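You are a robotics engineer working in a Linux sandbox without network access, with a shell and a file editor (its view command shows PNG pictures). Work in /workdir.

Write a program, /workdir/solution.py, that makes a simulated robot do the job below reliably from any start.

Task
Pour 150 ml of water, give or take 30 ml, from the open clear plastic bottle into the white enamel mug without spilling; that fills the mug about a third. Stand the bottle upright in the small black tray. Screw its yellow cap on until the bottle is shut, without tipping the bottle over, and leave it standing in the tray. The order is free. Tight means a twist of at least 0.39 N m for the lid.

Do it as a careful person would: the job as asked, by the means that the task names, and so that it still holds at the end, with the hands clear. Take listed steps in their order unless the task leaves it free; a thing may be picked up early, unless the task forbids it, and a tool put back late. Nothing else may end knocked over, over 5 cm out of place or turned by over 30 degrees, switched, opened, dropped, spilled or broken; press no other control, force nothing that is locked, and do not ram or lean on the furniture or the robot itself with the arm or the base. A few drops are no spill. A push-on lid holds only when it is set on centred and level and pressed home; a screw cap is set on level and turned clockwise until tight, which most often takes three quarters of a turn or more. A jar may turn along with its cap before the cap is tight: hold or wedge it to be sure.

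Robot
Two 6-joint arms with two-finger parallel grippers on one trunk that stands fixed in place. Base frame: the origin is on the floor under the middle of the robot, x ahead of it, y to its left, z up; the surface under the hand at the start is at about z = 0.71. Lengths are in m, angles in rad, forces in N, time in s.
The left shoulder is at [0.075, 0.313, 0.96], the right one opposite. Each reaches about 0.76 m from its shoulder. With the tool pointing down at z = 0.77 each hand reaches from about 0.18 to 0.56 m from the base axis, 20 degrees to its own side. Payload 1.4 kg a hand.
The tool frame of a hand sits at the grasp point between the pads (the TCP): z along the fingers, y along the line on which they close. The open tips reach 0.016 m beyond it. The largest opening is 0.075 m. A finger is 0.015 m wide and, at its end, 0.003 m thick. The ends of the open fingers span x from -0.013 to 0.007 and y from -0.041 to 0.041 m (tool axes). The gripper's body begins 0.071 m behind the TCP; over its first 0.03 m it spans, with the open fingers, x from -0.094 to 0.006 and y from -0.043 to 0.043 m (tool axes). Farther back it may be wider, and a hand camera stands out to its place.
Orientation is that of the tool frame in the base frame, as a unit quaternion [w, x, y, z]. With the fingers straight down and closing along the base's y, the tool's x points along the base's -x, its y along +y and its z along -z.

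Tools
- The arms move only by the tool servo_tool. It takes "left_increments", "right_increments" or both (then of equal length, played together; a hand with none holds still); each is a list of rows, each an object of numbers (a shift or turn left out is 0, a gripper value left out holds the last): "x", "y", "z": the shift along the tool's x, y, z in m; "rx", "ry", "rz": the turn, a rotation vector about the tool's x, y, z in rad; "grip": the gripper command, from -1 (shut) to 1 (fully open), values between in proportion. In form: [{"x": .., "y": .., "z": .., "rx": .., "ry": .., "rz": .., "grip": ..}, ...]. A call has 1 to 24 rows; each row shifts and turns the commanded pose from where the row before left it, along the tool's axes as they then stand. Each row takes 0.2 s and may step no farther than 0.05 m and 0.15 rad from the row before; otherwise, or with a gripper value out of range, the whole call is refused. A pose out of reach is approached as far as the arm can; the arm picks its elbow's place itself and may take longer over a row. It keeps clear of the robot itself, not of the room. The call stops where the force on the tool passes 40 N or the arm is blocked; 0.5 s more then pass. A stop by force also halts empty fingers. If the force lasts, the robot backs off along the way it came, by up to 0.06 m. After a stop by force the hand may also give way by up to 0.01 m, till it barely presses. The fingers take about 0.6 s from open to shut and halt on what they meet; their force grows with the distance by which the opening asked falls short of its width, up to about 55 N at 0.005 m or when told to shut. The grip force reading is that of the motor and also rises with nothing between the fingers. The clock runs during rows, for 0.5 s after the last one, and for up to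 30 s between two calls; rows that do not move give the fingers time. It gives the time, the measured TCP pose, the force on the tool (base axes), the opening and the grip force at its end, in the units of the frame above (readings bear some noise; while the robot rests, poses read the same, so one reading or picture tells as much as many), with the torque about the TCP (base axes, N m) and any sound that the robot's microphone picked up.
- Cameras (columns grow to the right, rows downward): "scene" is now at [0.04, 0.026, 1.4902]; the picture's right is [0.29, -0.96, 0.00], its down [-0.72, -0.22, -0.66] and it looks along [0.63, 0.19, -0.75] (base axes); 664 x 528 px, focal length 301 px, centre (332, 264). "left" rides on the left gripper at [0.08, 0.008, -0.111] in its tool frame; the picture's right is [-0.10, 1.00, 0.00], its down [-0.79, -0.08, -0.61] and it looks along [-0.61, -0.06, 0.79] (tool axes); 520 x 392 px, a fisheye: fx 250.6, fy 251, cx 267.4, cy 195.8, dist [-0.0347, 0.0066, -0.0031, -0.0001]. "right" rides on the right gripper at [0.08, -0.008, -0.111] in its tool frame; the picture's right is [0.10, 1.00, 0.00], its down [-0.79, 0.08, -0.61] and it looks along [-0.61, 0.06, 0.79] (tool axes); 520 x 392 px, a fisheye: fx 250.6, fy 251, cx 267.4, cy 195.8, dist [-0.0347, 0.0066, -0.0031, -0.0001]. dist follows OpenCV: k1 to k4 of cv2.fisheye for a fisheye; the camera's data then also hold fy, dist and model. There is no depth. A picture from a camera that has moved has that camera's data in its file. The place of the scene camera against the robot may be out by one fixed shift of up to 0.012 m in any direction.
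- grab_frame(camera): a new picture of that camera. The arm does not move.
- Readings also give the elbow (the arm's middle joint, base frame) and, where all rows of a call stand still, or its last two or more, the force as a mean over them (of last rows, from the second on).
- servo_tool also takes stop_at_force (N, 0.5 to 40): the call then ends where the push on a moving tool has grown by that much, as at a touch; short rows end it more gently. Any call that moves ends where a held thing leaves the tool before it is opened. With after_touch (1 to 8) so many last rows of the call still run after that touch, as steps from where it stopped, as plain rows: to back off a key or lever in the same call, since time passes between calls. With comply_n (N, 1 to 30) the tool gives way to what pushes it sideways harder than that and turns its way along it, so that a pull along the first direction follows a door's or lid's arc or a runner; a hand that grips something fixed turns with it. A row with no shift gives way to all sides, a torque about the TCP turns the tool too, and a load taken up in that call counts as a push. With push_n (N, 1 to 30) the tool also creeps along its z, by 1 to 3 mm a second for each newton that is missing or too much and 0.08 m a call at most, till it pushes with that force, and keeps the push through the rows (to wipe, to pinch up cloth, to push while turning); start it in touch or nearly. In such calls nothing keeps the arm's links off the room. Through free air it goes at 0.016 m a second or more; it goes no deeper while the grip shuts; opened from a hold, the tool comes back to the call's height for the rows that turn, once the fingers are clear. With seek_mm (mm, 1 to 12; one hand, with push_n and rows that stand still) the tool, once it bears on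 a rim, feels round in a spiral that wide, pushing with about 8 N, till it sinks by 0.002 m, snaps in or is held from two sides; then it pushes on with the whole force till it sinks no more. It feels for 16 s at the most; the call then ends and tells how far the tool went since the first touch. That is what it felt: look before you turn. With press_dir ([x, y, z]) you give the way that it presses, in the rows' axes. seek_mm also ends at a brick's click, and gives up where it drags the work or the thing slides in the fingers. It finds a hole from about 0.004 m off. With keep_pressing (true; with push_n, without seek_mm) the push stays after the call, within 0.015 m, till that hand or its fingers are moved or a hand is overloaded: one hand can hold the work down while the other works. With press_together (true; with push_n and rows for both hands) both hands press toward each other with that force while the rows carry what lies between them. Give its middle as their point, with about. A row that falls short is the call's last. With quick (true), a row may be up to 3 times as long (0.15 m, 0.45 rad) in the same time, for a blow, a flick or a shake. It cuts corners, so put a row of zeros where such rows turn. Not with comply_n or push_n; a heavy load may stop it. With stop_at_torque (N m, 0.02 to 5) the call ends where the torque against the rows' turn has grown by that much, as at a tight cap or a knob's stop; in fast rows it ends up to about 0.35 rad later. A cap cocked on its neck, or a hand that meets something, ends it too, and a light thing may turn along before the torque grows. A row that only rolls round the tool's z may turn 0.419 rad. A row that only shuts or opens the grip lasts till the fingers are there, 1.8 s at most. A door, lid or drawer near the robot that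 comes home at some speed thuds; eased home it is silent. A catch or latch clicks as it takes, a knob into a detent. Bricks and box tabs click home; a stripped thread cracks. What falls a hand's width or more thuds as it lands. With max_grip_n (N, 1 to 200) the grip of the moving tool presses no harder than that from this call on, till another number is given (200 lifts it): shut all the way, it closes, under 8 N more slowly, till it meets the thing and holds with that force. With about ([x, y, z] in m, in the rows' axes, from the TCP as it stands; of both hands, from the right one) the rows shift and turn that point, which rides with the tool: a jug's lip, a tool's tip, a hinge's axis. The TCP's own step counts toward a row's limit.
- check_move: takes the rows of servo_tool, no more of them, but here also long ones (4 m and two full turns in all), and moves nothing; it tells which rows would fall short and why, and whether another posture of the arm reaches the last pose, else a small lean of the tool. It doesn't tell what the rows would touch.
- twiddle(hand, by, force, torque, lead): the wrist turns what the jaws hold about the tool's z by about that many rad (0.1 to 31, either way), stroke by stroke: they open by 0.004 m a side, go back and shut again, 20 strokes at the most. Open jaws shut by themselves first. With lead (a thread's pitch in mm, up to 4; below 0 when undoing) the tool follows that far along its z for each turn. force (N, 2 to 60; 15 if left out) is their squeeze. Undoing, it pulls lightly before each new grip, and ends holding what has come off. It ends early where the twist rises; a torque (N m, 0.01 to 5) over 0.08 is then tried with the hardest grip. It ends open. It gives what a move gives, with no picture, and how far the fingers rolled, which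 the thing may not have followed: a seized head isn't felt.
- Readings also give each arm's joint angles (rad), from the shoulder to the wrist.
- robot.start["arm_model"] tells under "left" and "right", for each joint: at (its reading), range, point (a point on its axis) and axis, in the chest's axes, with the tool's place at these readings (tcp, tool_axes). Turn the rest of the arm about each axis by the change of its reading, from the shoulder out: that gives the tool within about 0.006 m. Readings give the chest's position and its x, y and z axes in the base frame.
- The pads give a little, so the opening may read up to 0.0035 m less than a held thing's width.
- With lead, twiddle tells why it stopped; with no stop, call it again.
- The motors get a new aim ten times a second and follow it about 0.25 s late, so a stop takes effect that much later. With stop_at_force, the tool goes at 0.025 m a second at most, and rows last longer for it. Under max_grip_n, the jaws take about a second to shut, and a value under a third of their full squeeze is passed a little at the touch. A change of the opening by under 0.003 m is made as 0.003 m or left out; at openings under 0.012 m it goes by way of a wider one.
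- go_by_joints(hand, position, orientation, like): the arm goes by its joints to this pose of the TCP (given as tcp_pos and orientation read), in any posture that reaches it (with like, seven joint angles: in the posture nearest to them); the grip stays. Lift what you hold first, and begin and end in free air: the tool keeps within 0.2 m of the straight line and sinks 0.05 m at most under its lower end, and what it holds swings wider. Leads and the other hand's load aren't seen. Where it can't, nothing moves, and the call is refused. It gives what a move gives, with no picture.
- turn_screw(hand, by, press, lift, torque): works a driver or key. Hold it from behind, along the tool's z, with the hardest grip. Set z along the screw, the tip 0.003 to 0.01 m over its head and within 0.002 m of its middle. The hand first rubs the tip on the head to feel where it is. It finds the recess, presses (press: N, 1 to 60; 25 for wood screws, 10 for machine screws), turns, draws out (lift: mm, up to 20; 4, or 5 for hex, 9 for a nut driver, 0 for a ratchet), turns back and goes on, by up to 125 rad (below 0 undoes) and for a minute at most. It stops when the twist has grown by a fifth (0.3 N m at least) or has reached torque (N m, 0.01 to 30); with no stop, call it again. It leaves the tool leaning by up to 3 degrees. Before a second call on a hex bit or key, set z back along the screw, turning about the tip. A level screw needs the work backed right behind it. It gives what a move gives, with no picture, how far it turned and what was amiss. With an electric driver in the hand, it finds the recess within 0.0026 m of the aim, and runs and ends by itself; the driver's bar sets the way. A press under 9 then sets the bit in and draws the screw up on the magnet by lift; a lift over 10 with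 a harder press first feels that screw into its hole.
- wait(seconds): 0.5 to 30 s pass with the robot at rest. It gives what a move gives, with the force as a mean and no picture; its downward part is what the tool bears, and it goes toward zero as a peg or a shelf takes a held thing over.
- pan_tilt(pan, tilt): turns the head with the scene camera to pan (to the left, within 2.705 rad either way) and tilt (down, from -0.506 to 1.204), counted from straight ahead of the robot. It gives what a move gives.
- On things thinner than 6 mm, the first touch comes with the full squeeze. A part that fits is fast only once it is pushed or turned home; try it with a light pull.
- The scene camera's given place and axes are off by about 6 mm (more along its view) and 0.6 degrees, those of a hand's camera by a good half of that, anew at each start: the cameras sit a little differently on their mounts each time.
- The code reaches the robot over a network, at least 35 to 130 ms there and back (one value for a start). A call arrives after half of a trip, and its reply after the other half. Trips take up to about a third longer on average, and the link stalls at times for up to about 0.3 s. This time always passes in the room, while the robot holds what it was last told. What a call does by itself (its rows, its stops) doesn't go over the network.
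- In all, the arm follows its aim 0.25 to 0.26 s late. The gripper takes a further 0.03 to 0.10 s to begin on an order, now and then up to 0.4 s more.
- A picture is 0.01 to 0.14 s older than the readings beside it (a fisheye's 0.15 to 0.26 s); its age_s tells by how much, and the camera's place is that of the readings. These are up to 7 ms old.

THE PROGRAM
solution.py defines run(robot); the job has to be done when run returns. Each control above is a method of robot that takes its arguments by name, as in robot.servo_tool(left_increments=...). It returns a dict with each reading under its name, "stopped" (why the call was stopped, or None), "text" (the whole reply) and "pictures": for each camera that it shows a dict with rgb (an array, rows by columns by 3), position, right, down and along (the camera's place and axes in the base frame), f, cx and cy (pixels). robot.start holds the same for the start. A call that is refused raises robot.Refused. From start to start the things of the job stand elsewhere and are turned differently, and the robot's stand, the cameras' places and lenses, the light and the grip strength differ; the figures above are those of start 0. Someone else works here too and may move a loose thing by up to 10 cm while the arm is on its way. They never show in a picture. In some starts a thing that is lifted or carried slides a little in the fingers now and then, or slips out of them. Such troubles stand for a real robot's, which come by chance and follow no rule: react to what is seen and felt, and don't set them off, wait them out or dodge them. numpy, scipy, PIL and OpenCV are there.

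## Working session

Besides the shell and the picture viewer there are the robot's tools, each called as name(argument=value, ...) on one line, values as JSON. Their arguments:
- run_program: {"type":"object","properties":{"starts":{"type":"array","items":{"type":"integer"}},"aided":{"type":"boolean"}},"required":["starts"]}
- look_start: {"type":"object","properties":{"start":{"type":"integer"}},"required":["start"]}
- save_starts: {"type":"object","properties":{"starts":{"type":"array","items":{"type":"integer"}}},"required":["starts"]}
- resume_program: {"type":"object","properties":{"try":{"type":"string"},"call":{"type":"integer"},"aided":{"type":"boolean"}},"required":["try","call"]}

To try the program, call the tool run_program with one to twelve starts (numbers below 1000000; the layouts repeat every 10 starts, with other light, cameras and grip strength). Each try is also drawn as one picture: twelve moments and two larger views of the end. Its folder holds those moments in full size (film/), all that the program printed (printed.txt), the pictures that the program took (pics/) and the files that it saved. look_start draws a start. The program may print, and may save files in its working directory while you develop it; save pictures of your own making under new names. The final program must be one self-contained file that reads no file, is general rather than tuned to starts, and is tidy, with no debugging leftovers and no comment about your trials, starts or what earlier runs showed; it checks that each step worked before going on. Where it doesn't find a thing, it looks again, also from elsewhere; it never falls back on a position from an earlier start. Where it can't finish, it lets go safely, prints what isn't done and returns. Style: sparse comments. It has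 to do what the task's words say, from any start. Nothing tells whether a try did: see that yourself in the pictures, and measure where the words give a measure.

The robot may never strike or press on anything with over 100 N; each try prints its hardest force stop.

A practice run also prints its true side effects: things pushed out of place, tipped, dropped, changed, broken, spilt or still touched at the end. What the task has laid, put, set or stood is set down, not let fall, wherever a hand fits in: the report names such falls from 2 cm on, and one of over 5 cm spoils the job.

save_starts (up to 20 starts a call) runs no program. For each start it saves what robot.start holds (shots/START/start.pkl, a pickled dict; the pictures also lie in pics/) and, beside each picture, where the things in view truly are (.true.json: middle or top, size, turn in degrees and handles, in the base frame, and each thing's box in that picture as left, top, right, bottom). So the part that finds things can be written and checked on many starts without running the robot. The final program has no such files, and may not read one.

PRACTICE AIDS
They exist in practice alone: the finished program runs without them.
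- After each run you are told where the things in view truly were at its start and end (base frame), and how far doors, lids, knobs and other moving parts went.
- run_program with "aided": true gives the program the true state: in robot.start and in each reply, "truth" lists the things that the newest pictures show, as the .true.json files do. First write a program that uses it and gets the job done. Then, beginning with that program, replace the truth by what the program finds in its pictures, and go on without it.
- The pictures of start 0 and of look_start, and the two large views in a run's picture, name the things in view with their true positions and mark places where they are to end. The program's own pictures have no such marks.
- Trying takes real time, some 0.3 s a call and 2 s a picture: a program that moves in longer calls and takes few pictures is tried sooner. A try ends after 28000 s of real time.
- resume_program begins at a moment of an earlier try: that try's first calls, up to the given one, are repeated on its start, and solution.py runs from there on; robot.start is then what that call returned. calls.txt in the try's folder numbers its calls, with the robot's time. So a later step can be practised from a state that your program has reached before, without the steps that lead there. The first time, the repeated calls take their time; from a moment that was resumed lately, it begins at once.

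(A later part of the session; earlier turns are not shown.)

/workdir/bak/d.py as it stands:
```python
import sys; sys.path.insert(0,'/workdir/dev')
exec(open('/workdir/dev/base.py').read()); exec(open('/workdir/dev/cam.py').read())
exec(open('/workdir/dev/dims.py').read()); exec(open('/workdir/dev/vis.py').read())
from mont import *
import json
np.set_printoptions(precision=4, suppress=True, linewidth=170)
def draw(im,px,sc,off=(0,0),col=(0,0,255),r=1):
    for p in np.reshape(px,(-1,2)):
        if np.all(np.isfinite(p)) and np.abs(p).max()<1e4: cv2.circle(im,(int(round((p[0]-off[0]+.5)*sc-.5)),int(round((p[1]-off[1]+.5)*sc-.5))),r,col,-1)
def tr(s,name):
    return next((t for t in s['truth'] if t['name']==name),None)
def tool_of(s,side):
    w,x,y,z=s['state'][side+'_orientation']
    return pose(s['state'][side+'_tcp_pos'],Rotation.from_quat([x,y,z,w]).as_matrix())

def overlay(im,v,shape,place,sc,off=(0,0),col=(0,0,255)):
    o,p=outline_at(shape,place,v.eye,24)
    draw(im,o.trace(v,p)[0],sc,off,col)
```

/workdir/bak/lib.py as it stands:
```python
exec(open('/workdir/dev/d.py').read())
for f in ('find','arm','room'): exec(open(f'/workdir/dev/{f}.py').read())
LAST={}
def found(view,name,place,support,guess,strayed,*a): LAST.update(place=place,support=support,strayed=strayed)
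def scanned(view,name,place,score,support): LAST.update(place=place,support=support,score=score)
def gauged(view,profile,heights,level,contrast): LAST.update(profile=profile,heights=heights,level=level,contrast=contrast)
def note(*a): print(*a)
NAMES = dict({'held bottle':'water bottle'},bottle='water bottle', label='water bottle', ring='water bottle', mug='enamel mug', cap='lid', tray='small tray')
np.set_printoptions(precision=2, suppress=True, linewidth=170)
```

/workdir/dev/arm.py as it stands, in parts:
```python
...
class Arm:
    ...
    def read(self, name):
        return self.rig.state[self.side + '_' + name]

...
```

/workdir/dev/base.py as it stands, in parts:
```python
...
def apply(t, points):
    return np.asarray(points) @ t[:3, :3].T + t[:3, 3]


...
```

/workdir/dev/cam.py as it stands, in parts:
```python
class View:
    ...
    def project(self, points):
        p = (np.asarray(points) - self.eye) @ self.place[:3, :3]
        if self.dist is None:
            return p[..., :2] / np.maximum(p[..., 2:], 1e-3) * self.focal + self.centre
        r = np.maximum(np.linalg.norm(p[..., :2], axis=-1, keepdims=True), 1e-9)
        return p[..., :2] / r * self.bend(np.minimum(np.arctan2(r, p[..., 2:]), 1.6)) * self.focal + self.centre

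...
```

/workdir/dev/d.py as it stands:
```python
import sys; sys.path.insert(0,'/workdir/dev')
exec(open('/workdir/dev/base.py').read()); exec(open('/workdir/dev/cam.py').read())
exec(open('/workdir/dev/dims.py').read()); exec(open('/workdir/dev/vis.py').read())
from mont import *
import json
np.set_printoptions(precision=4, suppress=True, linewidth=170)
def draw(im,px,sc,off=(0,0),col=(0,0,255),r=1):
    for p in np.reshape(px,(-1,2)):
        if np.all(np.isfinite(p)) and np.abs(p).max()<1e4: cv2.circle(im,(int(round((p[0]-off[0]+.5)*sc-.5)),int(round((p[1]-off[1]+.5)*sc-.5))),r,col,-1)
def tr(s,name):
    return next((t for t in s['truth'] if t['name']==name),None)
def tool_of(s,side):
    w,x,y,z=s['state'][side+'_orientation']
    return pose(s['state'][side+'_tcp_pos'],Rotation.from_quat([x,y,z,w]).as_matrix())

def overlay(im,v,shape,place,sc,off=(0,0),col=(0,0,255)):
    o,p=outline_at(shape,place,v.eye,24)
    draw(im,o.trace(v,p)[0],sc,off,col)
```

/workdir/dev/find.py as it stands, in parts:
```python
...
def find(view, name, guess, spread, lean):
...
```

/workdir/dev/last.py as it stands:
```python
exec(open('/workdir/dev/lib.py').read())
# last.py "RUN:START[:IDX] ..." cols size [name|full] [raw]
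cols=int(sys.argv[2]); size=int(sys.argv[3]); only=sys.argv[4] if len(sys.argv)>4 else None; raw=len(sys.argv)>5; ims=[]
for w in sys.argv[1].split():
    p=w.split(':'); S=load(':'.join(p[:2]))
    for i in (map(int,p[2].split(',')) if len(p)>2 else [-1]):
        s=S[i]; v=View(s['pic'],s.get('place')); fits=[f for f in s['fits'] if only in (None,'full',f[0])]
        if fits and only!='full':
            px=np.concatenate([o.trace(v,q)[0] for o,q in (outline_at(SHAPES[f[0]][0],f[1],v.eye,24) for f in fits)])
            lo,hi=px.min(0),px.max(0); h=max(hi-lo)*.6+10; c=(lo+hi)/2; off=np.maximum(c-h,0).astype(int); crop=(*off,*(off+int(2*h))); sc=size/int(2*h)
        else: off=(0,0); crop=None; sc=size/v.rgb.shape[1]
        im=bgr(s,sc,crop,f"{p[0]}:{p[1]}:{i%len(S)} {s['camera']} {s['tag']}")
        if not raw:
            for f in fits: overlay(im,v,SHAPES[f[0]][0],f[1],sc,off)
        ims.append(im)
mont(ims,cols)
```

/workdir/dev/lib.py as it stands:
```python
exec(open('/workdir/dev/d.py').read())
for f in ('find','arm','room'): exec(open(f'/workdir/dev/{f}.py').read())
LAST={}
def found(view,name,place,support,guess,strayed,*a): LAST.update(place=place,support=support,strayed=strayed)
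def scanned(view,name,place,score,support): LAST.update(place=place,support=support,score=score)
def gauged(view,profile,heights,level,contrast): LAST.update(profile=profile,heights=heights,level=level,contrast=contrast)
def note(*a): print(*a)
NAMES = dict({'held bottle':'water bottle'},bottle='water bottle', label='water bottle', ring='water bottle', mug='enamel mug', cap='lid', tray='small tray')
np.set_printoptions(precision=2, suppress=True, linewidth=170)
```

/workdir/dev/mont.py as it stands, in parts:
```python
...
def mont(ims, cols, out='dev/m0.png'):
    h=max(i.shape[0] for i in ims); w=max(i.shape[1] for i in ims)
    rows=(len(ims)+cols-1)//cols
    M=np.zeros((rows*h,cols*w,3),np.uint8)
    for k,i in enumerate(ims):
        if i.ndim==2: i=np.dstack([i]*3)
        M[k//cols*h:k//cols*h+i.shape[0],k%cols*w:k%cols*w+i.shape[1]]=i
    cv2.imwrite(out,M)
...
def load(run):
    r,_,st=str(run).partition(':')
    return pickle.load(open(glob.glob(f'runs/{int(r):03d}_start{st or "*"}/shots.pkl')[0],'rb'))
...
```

resume_program(try="024_start2", call=19, aided=true)

```text
start 2: the program ran to its end; ended at 42 s after 16 calls; force stops 0; side effects: water bottle is still touched; picture: runs/025_start2/film.png
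truly, at the start (base frame, m): water bottle middle [0.524, 0.126, 0.816], turned 86.0 degrees; enamel mug middle [0.618, -0.137, 0.75], turned 88.0 degrees; small tray middle [0.473, -0.071, 0.725], turned -105.0 degrees; scrap scale tare button middle [0.429, -0.37, 0.729], slid to -0.0 (shut 0.0, open 0.002); scrap scale middle [0.515, -0.315, 0.719], turned -90.0 degrees; finished copper bundle middle [0.5, -0.51, 0.737], turned -105.0 degrees; copper bin middle [0.52, -0.505, 0.752], turned -90.0 degrees; finished copper bundle middle [0.585, -0.5, 0.737], turned -80.0 degrees; lid middle [0.62, -0.02, 0.716], turned -90.0 degrees; pliers handle middle [0.769, -0.262, 0.721], turned to 0.0 degrees (shut 0.0, open 32.0); plastic bin middle [0.52, -0.675, 0.752], turned -90.0 degrees; copper wire ball middle [0.421, 0.437, 0.728], turned -62.0 degrees; combination pliers middle [0.815, -0.272, 0.72], turned -138.0 degrees
truly, at the end (base frame, m): water bottle middle [0.498, 0.132, 0.862], turned 81.0 degrees; enamel mug middle [0.618, -0.137, 0.75], turned 88.0 degrees; small tray middle [0.473, -0.071, 0.725], turned -105.0 degrees; lid middle [0.62, -0.02, 0.716], turned -90.0 degrees; scrap scale tare button middle [0.429, -0.37, 0.729], slid to -0.0 (shut 0.0, open 0.002); finished copper bundle middle [0.5, -0.51, 0.737], turned -105.0 degrees; copper wire ball middle [0.421, 0.437, 0.728], turned -62.0 degrees; copper bin middle [0.52, -0.505, 0.752], turned -90.0 degrees; scrap scale middle [0.515, -0.315, 0.719], turned -90.0 degrees; copper wire middle [0.557, 0.494, 0.771]; finished copper bundle middle [0.585, -0.5, 0.737], turned -80.0 degrees; plain winding frame middle [0.5, 0.531, 0.791], turned -53.0 degrees; nearly stripped stator middle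 [0.533, 0.556, 0.791], turned -53.0 degrees; plastic bin middle [0.52, -0.675, 0.752], turned -90.0 degrees; plywood board middle [0.876, 0.323, 0.716], turned -89.0 degrees
truly, parts that move: scrap scale tare button slides from 0 (shut) to 2 (open) mm: -0 at the start, -0 to -0 on the way, -0 at the end; pliers handle turns from 0 (shut) to 32 (open) degrees: 0 at the start, 0 to 0 on the way, 0 at the end
0 [0.5345, 0.125, 0.8128] 0.059 26.3 [0.524, 0.125, 0.817] 0 None None
0 [0.5325, 0.1258, 0.814] 0.059 26.0 [0.522, 0.126, 0.817] 2 None None
1 [0.5262, 0.1291, 0.8153] 0.059 26.2 [0.516, 0.129, 0.818] 5 None None
2 [0.5298, 0.1273, 0.8389] 0.0581 25.6 [0.507, 0.127, 0.818] 4 None None
3 [0.5232, 0.1304, 0.8399] 0.0576 28.5 [0.499, 0.132, 0.819] 6 None None
4 [0.5222, 0.1317, 0.8537] 0.0576 29.1 [0.498, 0.133, 0.833] 7 None None
5 [0.5215, 0.1327, 0.868] 0.0576 28.5 [0.497, 0.133, 0.847] 7 None None
6 [0.5227, 0.1325, 0.8834] 0.0576 29.6 [0.498, 0.132, 0.862] 7 None None
```

View /workdir/runs/025_start2/m.png

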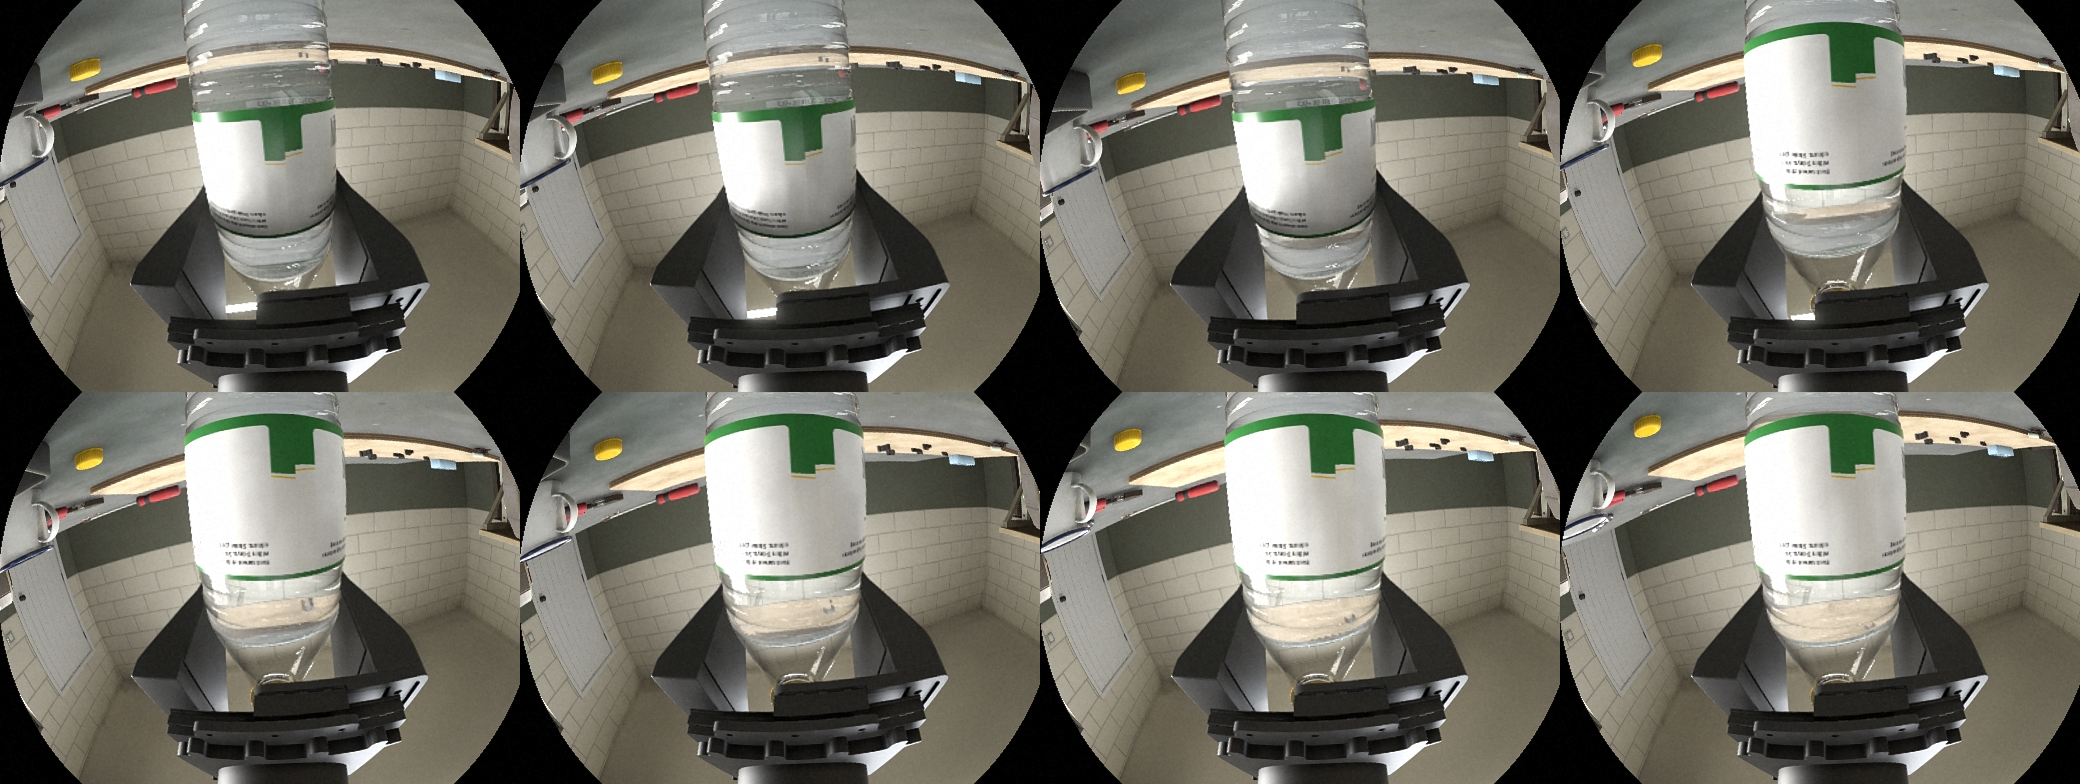

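```bash
cd /workdir; grep -n -A200 "cap plans" runs/024_start5/log.txt | cut -c1-190; tail -n 14 runs/024_start9/log.txt >/dev/null; grep "cap plans" runs/024_start9/log.txt; python3 dev/last.py "024:5:-9,-8,-7,-6,-5,-4,-2,-1" 4 450 full
```

```text
183:[165s c152 p54] cap plans [(np.float64(-0.008), 0, False), (np.float64(-0.01), 0, True), (np.float64(0.015), 1, False), (np.float64(0.007), 1, True)]
184-[170s c155 p55]   held bottle [ 469.84 -221.36  928.74] moved [-0.02 -0.01 -0.04] sup [0.99 1.   1.  ] stray 0.0
185-[172s c157 p56]   scan tray [527.13  29.87] score 0.45 [0.08 1.   0.95 0.97] err [-1.87  4.87]
186-[172s c157 p56]   scan mug [ 722.5  -127.51] score 0.36 [0.5  0.45 0.84] err [ 2.5  17.49]
187-[172s c158 p57]   ring [ 472.49 -237.84 1036.45] moved [17.14 -9.97  0.09] sup [0.58] stray 0.4
188-[172s c158 p57] align right [ 27.4   -9.25 -22.98]
189-[178s c160 p58]   ring [ 520.15   40.05 1015.17] moved [-5.21 10.57 -0.01] sup [0.32] stray 0.7
190-[178s c160 p58]   tray [526.67  30.06 724.97] moved [-0.47  0.19 -0.03] sup [0.06 0.98 0.96 0.35] stray 0.1
191-[179s c162 p59]   held bottle [526.49  30.43 906.67] moved [-0.05 -0.07 -0.02] sup [0.97 1.   0.98] stray 0.0
192-[181s c163 p59] over tray right [530.3   31.95 874.52] err [ 0.15 -0.6  -3.28] W 2.64 lead 22 w 0.0588 ('true', [0.502, 0.035, 0.872], 6)
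193-[182s c164 p59] over tray right [530.4   32.45 844.62] err [ 0.25 -0.1   1.82] W 2.75 lead 21 w 0.0588 ('true', [0.504, 0.034, 0.842], 5)
194-[186s c167 p59] down right [526.5   30.75 822.82] err [-1.2 -0.7 -1. ] W -0.15 lead 8 w 0.0588 ('true', [0.502, 0.031, 0.822], 4)
195-[199s c175 p60]   scan tray [524.94  29.53] score 0.32 [0.07 1.   0.98 0.44] err [-1.06  5.53]
196-[199s c175 p60]   scan bottle [498.15  36.35] score 0.58 [0.83 0.21 0.81 0.92] err [4.15 4.35]
197-[199s c175 p60]   scan mug [ 722.76 -127.48] score 0.38 [0.53 0.47 0.91] err [ 2.76 17.52]
198-[199s c175 p60]   scan cap [671.12 -16.02] score 0.82 [1. 1. 1.] None None
199-[210s c178 p61]   cap [708.86 -21.37 707.6 ] moved [37.74 -5.35 -8.4 ] sup [1.   1.   0.98] stray 0.9
200-[210s c178 p61] align right [-10.34  -3.9  -14.58]
201-[213s c181 p62]   cap [663.59 -19.7  713.4 ] moved [-7.65 -3.59 -2.6 ] sup [1.   1.   0.99] stray 0.6
202-[219s c188 p63]   cap [667.57 -13.55 712.55] moved [ 3.8   6.27 -0.86] sup [0.73 0.95 0.89] stray 0.8
203-[222s c192 p64]   cap [667.47 -11.75 713.47] moved [-0.41  1.86  0.91] sup [0.34 0.79 0.75] stray 0.2
204-[226s c195 p64] cap gripped right [655.76 -20.9  725.42] err [-6.59 -6.41 -0.92] W -1.12 lead 3 w 0.0285 ('true', [0.494, 0.032, 0.82], 0)
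205-[228s c198 p65]   cap [592.02 -49.   806.5 ] moved [3.21 3.1  6.04] sup [0.39 0.15 0.83] stray 0.8
206-[234s c201 p66]   scan tray [524.85  29.58] score 0.32 [0.05 1.   0.99 0.43] err [-1.15  5.58]
207-[234s c201 p66]   scan bottle [498.02  36.29] score 0.58 [0.77 0.29 0.77 0.94] err [4.02 4.29]
208-[234s c201 p66]   scan mug [ 723.  -127.5] score 0.35 [0.52 0.43 0.84] err [ 3.  17.5]
209-[234s c201 p66] screwing 0.04764395102393195 -50.00710659208245 75.78302178870912 59.99999999999999
210-[246s c205 p67]   bottle [502.37  35.46 853.65] moved [ 4.35 -0.83 10.15] sup [0.64 0.78 1.   0.9 ] stray 0.3
211-[246s c205 p67] align left [ 13.14   8.33 -30.82]
212-[250s c208 p68]   bottle [494.    35.47 840.5 ] moved [-4.02 -0.82 -3.  ] sup [0.61 0.87 0.94 0.96] stray 0.3
213-[254s c213 p69]   label [495.55  34.23 795.5 ] moved [-1.99  0.34 -5.19] sup [0.96 1.   0.86] stray 0.5
214-[257s c216 p70]   label [495.55  34.41 795.83] moved [0.   0.18 0.33] sup [0.86 1.   0.83] stray 0.0
215-[258s c217 p70] gripped left [496.34  31.93 812.28] err [-0.49  0.21 -1.44] W 0.08 lead 3 w 0.0591 ('true', [0.494, 0.032, 0.82], 0)
216-[263s c220 p71]   cap [463.81 -52.38 964.69] moved [ 5.58 13.6  -2.88] sup [0.5 0.9 1. ] stray 1.7
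217-[263s c220 p71]   bottle [496.33  41.51 837.13] moved [3.58 6.07 1.41] sup [0.96 0.77 0.49 0.67] stray 0.2
218-[267s c223 p72]   cap [485.22  45.46 953.17] moved [-0.02  0.11 -0.16] sup [0.38 0.47 0.78] stray 0.1
219-[267s c223 p72]   ring [490.27  40.42 907.46] moved [-0.09 -4.03  1.95] sup [0.92] stray 0.5
220-[267s c223 p72] seat [-2.7  -1.77] h 238.9 z 960.5 ('true', array([-18.68,   0.43]), 235, 2, 0)
221-[270s c227 p73]   cap [487.86  41.5  931.56] moved [ 0.3   0.3  -0.08] sup [0.35 0.65 0.79] stray 0.1
222-[270s c227 p73]   ring [488.09  41.17 907.78] moved [-2.29  0.8   0.32] sup [0.97] stray 0.3
223-[270s c227 p73] seat [0.2  1.94] h 216.4 z 938.9 ('true', array([-14.32,   3.59]), 213, 1, 0)
224-[274s c231 p74]   cap [485.44  41.86 931.76] moved [ 0.01  0.28 -0.08] sup [0.35 0.66 0.8 ] stray 0.1
225-[274s c231 p74]   ring [488.22  40.77 908.4 ] moved [-2.15  0.4   0.94] sup [0.94] stray 0.3
226-[274s c231 p74] seat [ 0.09 -0.77] h 216.2 z 939.2 ('true', array([-13.83,   1.65]), 213, 2, 0)
227-[278s c235 p75]   cap [486.52  43.79 932.06] moved [-0.03  0.76  0.01] sup [0.29 0.48 0.83] stray 0.4
228-[278s c235 p75]   ring [487.1   37.75 909.63] moved [-3.27 -2.62  2.17] sup [0.95] stray 0.4
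229-[278s c235 p75] seat [-5.35  0.11] h 215.3 z 938.9 ('true', array([-16.03,   6.26]), 214, 1, 0)
230-[281s c238 p76]   cap [488.03  43.76 932.91] moved [ 0.69  0.12 -0.14] sup [0.42 0.45 0.83] stray 0.3
231-[281s c238 p76]   ring [497.98  45.29 905.83] moved [ 7.61  4.92 -1.64] sup [0.93] stray 1.0
232-[281s c238 p76] seat [ 4.41 -6.62] h 220.5 z 939.5 ('true', array([-14.1 ,  10.87]), 214, 2, 0)
233-[287s c243 p77]   cap [485.43  41.75 931.39] moved [ 0.13  0.06 -0.23] sup [0.35 0.62 0.9 ] stray 0.1
234-[287s c243 p77]   ring [488.92  41.13 908.57] moved [-1.46  0.77  1.11] sup [0.86] stray 0.2
235-[287s c243 p77] seat [ 0.74 -1.38] h 215.7 z 939.2 ('true', array([-12.61,   0.93]), 213, 2, 0)
236-[290s c247 p78]   cap [486.32  43.42 931.5 ] moved [ 0.19  0.27 -0.06] sup [0.35 0.66 0.9 ] stray 0.1
237-[290s c247 p78]   ring [488.64  40.03 908.78] moved [-1.73 -0.34  1.32] sup [0.97] stray 0.2
238-[290s c247 p78] seat [-2.22 -1.  ] h 215.7 z 939.4 ('true', array([-14.8 ,   1.41]), 213, 3, 0)
239-[294s c251 p79]   cap [492.12  43.49 932.17] moved [ 3.78 -1.01  0.36] sup [0.46 0.71 0.92] stray 1.9
240-[294s c251 p79]   ring [487.76  37.97 909.56] moved [-2.61 -2.4   2.1 ] sup [0.89] stray 0.3
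241-[294s c251 p79] seat [-6.09  1.07] h 215.1 z 939.1 ('true', array([-16.03,   6.26]), 213, 0, 0)
242-[297s c254 p80]   cap [489.41  44.62 932.68] moved [0.58 0.6  0.06] sup [0.41 0.49 0.92] stray 0.3
243-[297s c254 p80]   ring [485.82  36.83 910.85] moved [-4.55 -3.54  3.38] sup [0.85] stray 0.6
244-[297s c254 p80] seat [-7.99  3.61] h 214.5 z 939.6 ('true', array([-14.83,   9.65]), 214, 1, 0)
245-[303s c259 p81]   cap [488.42  43.8  933.53] moved [ 0.09  0.13 -0.33] sup [0.35 0.64 0.88] stray 0.2
246-[303s c259 p81]   ring [489.22  40.14 908.41] moved [-1.15 -0.23  0.95] sup [0.94] stray 0.1
247-[303s c259 p81] seat [-2.8   0.65] h 217.9 z 941.7 ('true', array([-14.08,   2.62]), 216, 3, 0)
248-[306s c263 p82]   cap [485.59  39.86 932.85] moved [ 0.13  0.37 -0.06] sup [0.39 0.65 0.87] stray 0.2
249-[306s c263 p82]   ring [489.06  41.58 908.35] moved [-1.31  1.21  0.88] sup [0.91] stray 0.2
250-[306s c263 p82] seat [ 3.07 -0.68] h 217.3 z 941.1 ('true', array([-9.46,  0.7 ]), 215, 3, 0)
251-[310s c267 p83]   cap [490.78  40.17 931.62] moved [ 3.6  -1.06  0.31] sup [0.44 0.72 0.95] stray 1.8
252-[310s c267 p83]   ring [487.67  37.42 909.93] moved [-2.7  -2.95  2.47] sup [0.95] stray 0.4
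253-[310s c267 p83] seat [-3.18  0.58] h 214.2 z 938.9 ('true', array([-10.69,   5.54]), 213, 1, 0)
254-[313s c270 p84]   cap [486.61  41.66 932.24] moved [ 0.76  0.65 -0.14] sup [0.42 0.45 0.92] stray 0.4
255-[313s c270 p84]   ring [488.17  37.78 910.75] moved [-2.21 -2.58  3.29] sup [0.87] stray 0.4
256-[313s c270 p84] seat [-2.88 -0.48] h 214.4 z 939.7 ('true', array([-9.97,  6.76]), 212, 1, 0)
257-[319s c275 p85]   cap [490.05  40.39 933.89] moved [ 3.5   0.46 -0.05] sup [0.5  0.8  0.91] stray 1.7
258-[319s c275 p85]   ring [489.67  41.13 908.38] moved [-0.71  0.76  0.92] sup [0.97] stray 0.1
259-[319s c275 p85] seat [ 2.48 -0.33] h 218.4 z 942.2 ('true', array([-8.74,  1.91]), 215, 3, 0)
260-[322s c277 p85] !! servo_tool stopped in row 2 (right hand): the held thing left the tool; the commanded pose is now the measured one None
[154s c131 p42] cap plans [(np.float64(0.029), 0, False), (np.float64(0.027), 0, True), (np.float64(-0.04), 1, False), (np.float64(-0.048), 1, True)]
```

View /workdir/dev/m0.png

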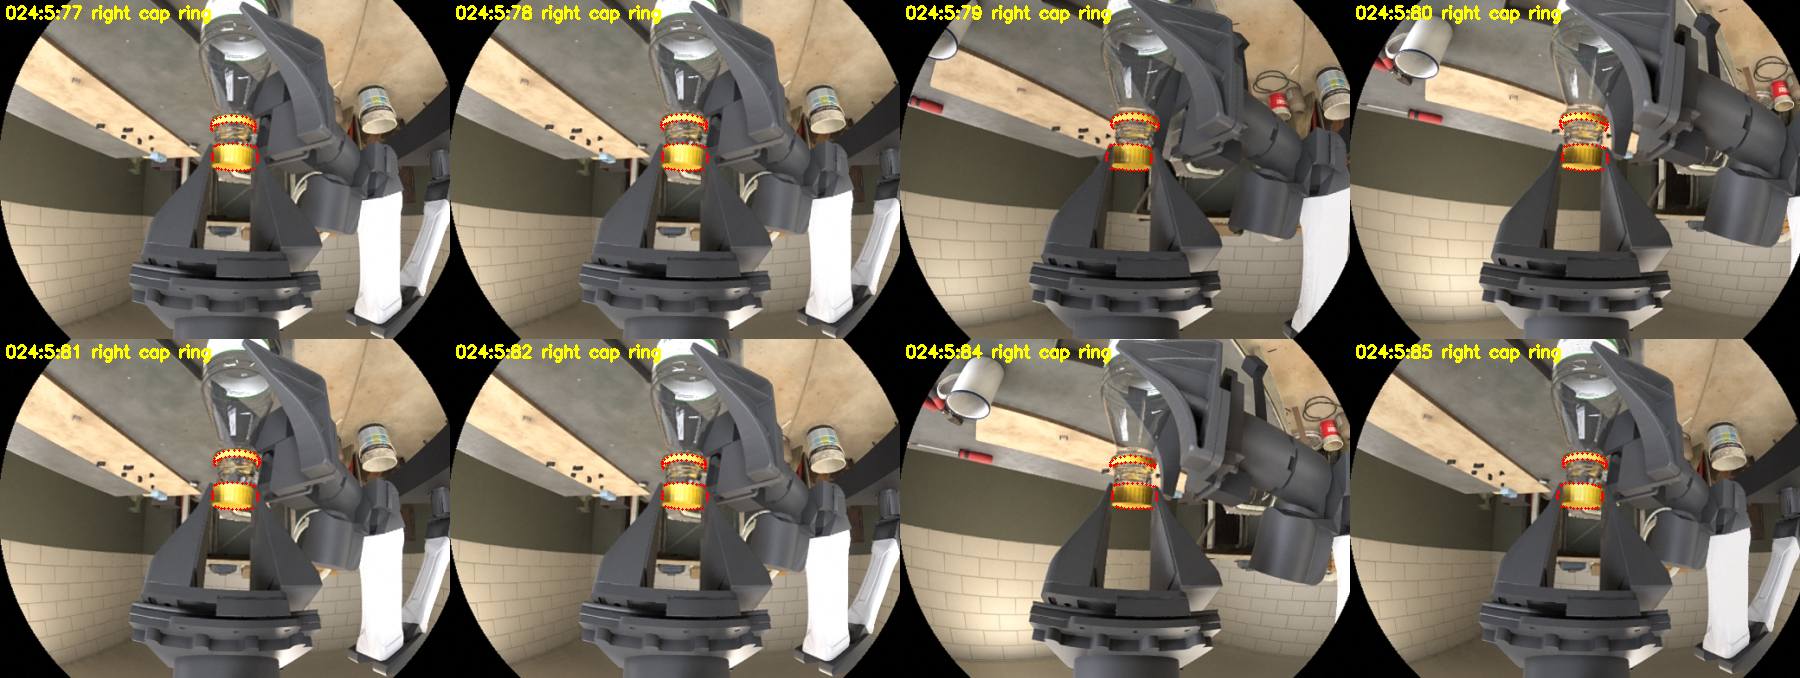

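```bash
cd /workdir; for s in 4 7; do grep -A42 "cap plans" runs/024_start$s/log.txt | grep -E " cap |cap grip|seat|align" | cut -c1-170; done; python3 dev/last.py "024:5:62,63,64,65,71 024:4:49,50,51 024:7:52,53" 5 360 cap; python3 - <<'EOF'
exec(open('/workdir/dev/lib.py').read())
for w,ii in (('024:5',(61,62,63,64,65)),('024:9',(49,50,51))):
  S=load(w)
  for i in ii:
    s=S[i]; t=tool_of(s,s['camera']); c=tr(s,'lid'); print(w,i,t[:3,3]*1000,'pitch',np.arcsin(-t[2,2])/DEG,s['state'][s['camera']+'_joint angles'],s['state'][s['camera']+'_ft_force'],c and (c['centre'],c['tilt']))
EOF
```

```text
[157s c134 p44] cap plans [(np.float64(-0.045), 0, False), (np.float64(-0.047), 0, True), (np.float64(0.025), 1, False), (np.float64(0.017), 1, True)]
[163s c140 p47] align right [15.85  0.81 -6.07]
[168s c142 p48] align right [14.45  5.16 -6.07]
[190s c157 p50]   scan cap [683.62 -61.87] score 0.78 [0.85 1.   0.77] None None
[201s c160 p51]   cap [689.53 -62.63 715.56] moved [ 5.92 -0.77 -0.44] sup [1.   1.   0.42] stray 0.1
[201s c160 p51] align right [ 8.53  5.93 -5.63]
[204s c163 p52]   cap [683.15 -62.56 714.62] moved [-0.46 -0.68 -1.38] sup [0.99 0.99 0.73] stray 0.1
[208s c167 p53]   cap [682.02 -62.64 714.82] moved [-1.16 -0.09  0.2 ] sup [0.88 0.99 0.43] stray 0.1
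[211s c171 p54]   cap [682.48 -62.56 714.93] moved [ 0.37 -0.02  0.1 ] sup [0.88 1.   0.42] stray 0.0
[214s c174 p54] cap gripped right [676.63 -65.57 727.37] err [-0.07 -1.48 -0.43] W 0.52 lead 5 w 0.0304 ('true', [0.503, 0.011, 0.82], 0)
[218s c177 p55]   cap [599.87 -90.89 797.83] moved [-1.39 -0.45  0.93] sup [0.98 0.89 0.01] stray 0.2
[235s c184 p57] align left [13.48  9.26  6.65]
[251s c198 p60]   cap [493.41 -89.7  976.51] moved [ 0.04  0.09 -0.06] sup [0.99 0.79 0.99] stray 0.0
[254s c201 p61]   cap [515.38  29.46 954.1 ] moved [ 0.05  0.35 -0.11] sup [1.   0.83 0.82] stray 0.2
[254s c201 p61] seat [-4.68  1.75] h 238.3 z 966.6 ('true', array([-7.85,  1.83]), 238, 3, 0)
[258s c205 p62]   cap [513.71  24.54 930.04] moved [-0.02 -0.06 -0.03] sup [1.   0.88 0.83] stray 0.0
[258s c205 p62] seat [0.77 1.26] h 213.6 z 942.6 ('true', array([-2.49,  1.35]), 214, 4, 0)
[262s c209 p63]   cap [511.94  24.52 933.15] moved [-0.02 -0.09  0.01] sup [1.   0.88 0.84] stray 0.0
[174s c139 p47] cap plans [(np.float64(0.016), 0, False), (np.float64(0.014), 0, True), (np.float64(-0.026), 1, False), (np.float64(-0.034), 1, True)]
[181s c145 p50] align right [  4.75 -19.55  -4.88]
[209s c162 p53]   scan cap [668.24  69.95] score 0.65 [0.76 0.95 0.3 ] None None
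[220s c165 p54]   cap [665.22  66.98 710.88] moved [-3.02 -2.97 -5.12] sup [0.94 0.95 0.99] stray 0.1
[220s c165 p54] align left [-8.2  -3.75  4.6 ]
[223s c168 p55]   cap [665.85  69.03 719.45] moved [-2.37 -0.98  3.45] sup [0.62 0.75 0.99] stray 0.3
[229s c174 p56]   cap [666.41  68.36 720.77] moved [ 0.56 -0.74  1.32] sup [0.19 0.54 0.56] stray 0.2
[231s c175 p56] cap gripped left [661.5   73.65 733.7 ] err [ 0.74 -0.15  1.72] W 0.03 lead 8 w 0.0305 ('true', [0.514, 0.024, 0.82], 0)
[234s c178 p57]   cap [598.24 127.36 798.83] moved [-0.49 -0.22 -0.11] sup [0.65 0.65 0.8 ] stray 0.1
[253s c185 p59] align right [  5.1  -13.7   -6.15]
[277s c206 p63]   cap [419.04  63.22 972.95] moved [ 1.38 -1.15 -0.63] sup [0.76 0.92 0.73] stray 0.2
[280s c209 p64]   cap [505.48  19.07 968.23] moved [-0.01  0.06 -0.  ] sup [0.66 0.81 0.77] stray 0.0
[280s c209 p64] seat [4.55 3.83] h 242.5 z 981.6 ('true', array([6.23, 3.18]), 243, 1, 0)
[284s c213 p65]   cap [510.2   20.85 942.85] moved [ 0.06 -0.14 -0.01] sup [0.64 0.78 0.8 ] stray 0.1
024:5 61 [560.5 -47.2 859.2] pitch 45.82935719414569 [0.468, 0.71, 0.0, 1.499, 0.161, 1.574, 0.005] [-3.4, -0.5, 0.7] ([0.67, -0.02, 0.716], 0)
024:5 62 [650.3 -27.5 775. ] pitch 45.56842154196473 [0.428, 1.248, 0.0, 0.829, 0.29, 1.545, -0.031] [-9.4, -3.2, 1.1] ([0.67, -0.02, 0.716], 0)
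024:5 63 [669.1 -16.9 746.4] pitch 45.14325324840444 [0.429, 1.496, 0.0, 0.443, 0.421, 1.543, -0.028] [-7.9, -4.5, 1.6] ([0.67, -0.02, 0.716], 0)
024:5 64 [666.3 -15.7 738.3] pitch 45.87529507056071 [0.436, 1.525, 0.0, 0.407, 0.44, 1.553, -0.026] [9.7, 4.0, -0.2] ([0.67, -0.02, 0.716], 0)
024:5 65 [593.7 -50.9 827.9] pitch 45.97501263835429 [0.433, 0.869, 0.0, 1.344, 0.161, 1.546, -0.031] [7.6, 3.7, -1.0] ([0.624, -0.041, 0.825], 3)
024:9 49 [576.6 105.9 861.4] pitch 48.97183746106769 [0.36, 0.707, 0.0, 1.468, 0.251, 1.574, 0.002] [-4.2, 2.5, 0.3] ([0.67, 0.08, 0.716], 0)
024:9 50 [653.7  79.3 780.1] pitch 48.79536638212791 [0.354, 1.192, 0.0, 0.892, 0.34, 1.566, -0.002] [-9.0, 2.2, 1.8] ([0.67, 0.08, 0.716], 0)
024:9 51 [676.8  69.4 754.3] pitch 47.92102701844558 [0.356, 1.415, 0.0, 0.55, 0.442, 1.566, -0.007] [-8.8, 3.8, 1.9] ([0.67, 0.08, 0.716], 0)
```

View /workdir/dev/m0.png

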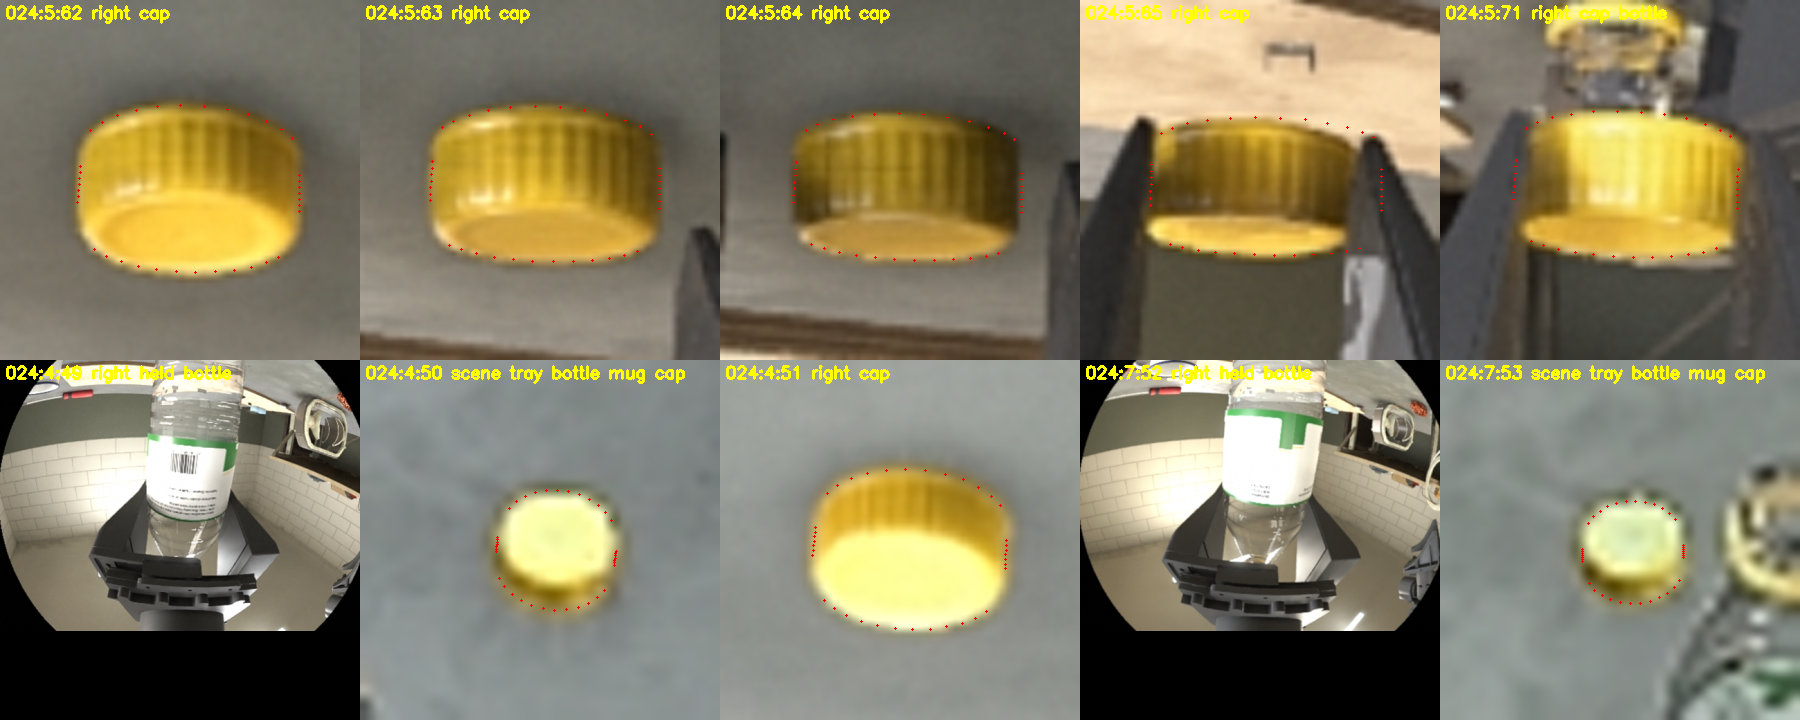

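```bash
cd /workdir; cat > dev/t17.py <<'EOF'
exec(open('/workdir/dev/lib.py').read())
_r=refine
def refine(view,shape,guess,middle,x,limits,reaches):
    x2,s=_r(view,shape,guess,middle,x,limits,reaches); o=np.argsort(-np.sqrt(s).mean(1))[:4]
    print(reaches,[(k,(x2[k,:3]*1000).round(1),s[k].round(2)) for k in [0,*o]]); return x2,s
ims=[]
for w,i in (('024:1',3),('024:8',15)):
    s=load(w)[i]; v=View(s['pic'],s.get('place')); name,guess,spread,lean,place,support=s['args'][0]; shape,pv,_=SHAPES[name]
    find(v,name,guess,spread,lean)
    c=v.project(apply(guess,pv*UP)); off=(c-100).astype(int); im=bgr(s,4,(*off,*(off+200)),w); overlay(im,v,shape,guess,4,off); overlay(im,v,shape,LAST['place'],4,off,col=(255,0,0)); ims.append(im)
mont(ims,2)
EOF
python3 dev/t17.py | sed 's/array//g; s/np.int64//g'
```

```text
(10, 6, 4) [(0, ([ 3. ,  1.2, -3.7]), ([0.49, 0.36, 0.5 ])), ((30), ([13.2,  1. ,  3.3]), ([0.69, 0.37, 0.46])), ((7), ([13.2,  1. ,  3.3]), ([0.68, 0.37, 0.46])), ((3), ([13.2,  1. ,  3.3]), ([0.68, 0.37, 0.46])), ((9), ([13.2,  1. ,  3.4]), ([0.68, 0.37, 0.46]))]
(4, 3, 2) [(0, ([13.8,  1. ,  3.1]), ([0.6 , 0.3 , 0.43])), ((3), ([13.9,  1. ,  3.1]), ([0.6 , 0.3 , 0.43])), ((1), ([13.9,  1. ,  3.1]), ([0.6 , 0.3 , 0.43])), ((4), ([13.8,  1. ,  3.2]), ([0.6 , 0.3 , 0.43])), ((2), ([13.9,  1. ,  3.1]), ([0.6 , 0.3 , 0.43]))]
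(2, 1.5) [(0, ([13.8,  1. ,  3. ]), ([0.62, 0.4 , 0.5 ])), ((0), ([13.8,  1. ,  3. ]), ([0.62, 0.4 , 0.5 ]))]
(10, 6, 4) [(0, ([-1.4,  0.5, -0.3]), ([0.2 , 0.81, 0.42])), ((23), ([-4.2, -0.6, -2. ]), ([0.36, 0.89, 0.95])), ((44), ([-4.2, -0.5, -2. ]), ([0.33, 0.88, 0.95])), ((16), ([-3.4, -0.5, -1.2]), ([0.37, 0.73, 0.98])), ((41), ([-4.2, -0.8, -1.7]), ([0.35, 0.72, 0.92]))]
(4, 3, 2) [(0, ([-4.9, -0.8, -1.7]), ([0.22, 0.83, 0.89])), ((1), ([-5. , -0.9, -1.8]), ([0.22, 0.82, 0.89])), ((2), ([-5. , -0.8, -1.7]), ([0.22, 0.82, 0.89])), ((5), ([-5. , -0.9, -1.8]), ([0.22, 0.82, 0.89])), ((0), ([-4.9, -0.8, -1.7]), ([0.22, 0.83, 0.89]))]
(2, 1.5) [(0, ([-2. , -0.3, -0.5]), ([0.  , 0.99, 0.68])), ((0), ([-2. , -0.3, -0.5]), ([0.  , 0.99, 0.68]))]
```

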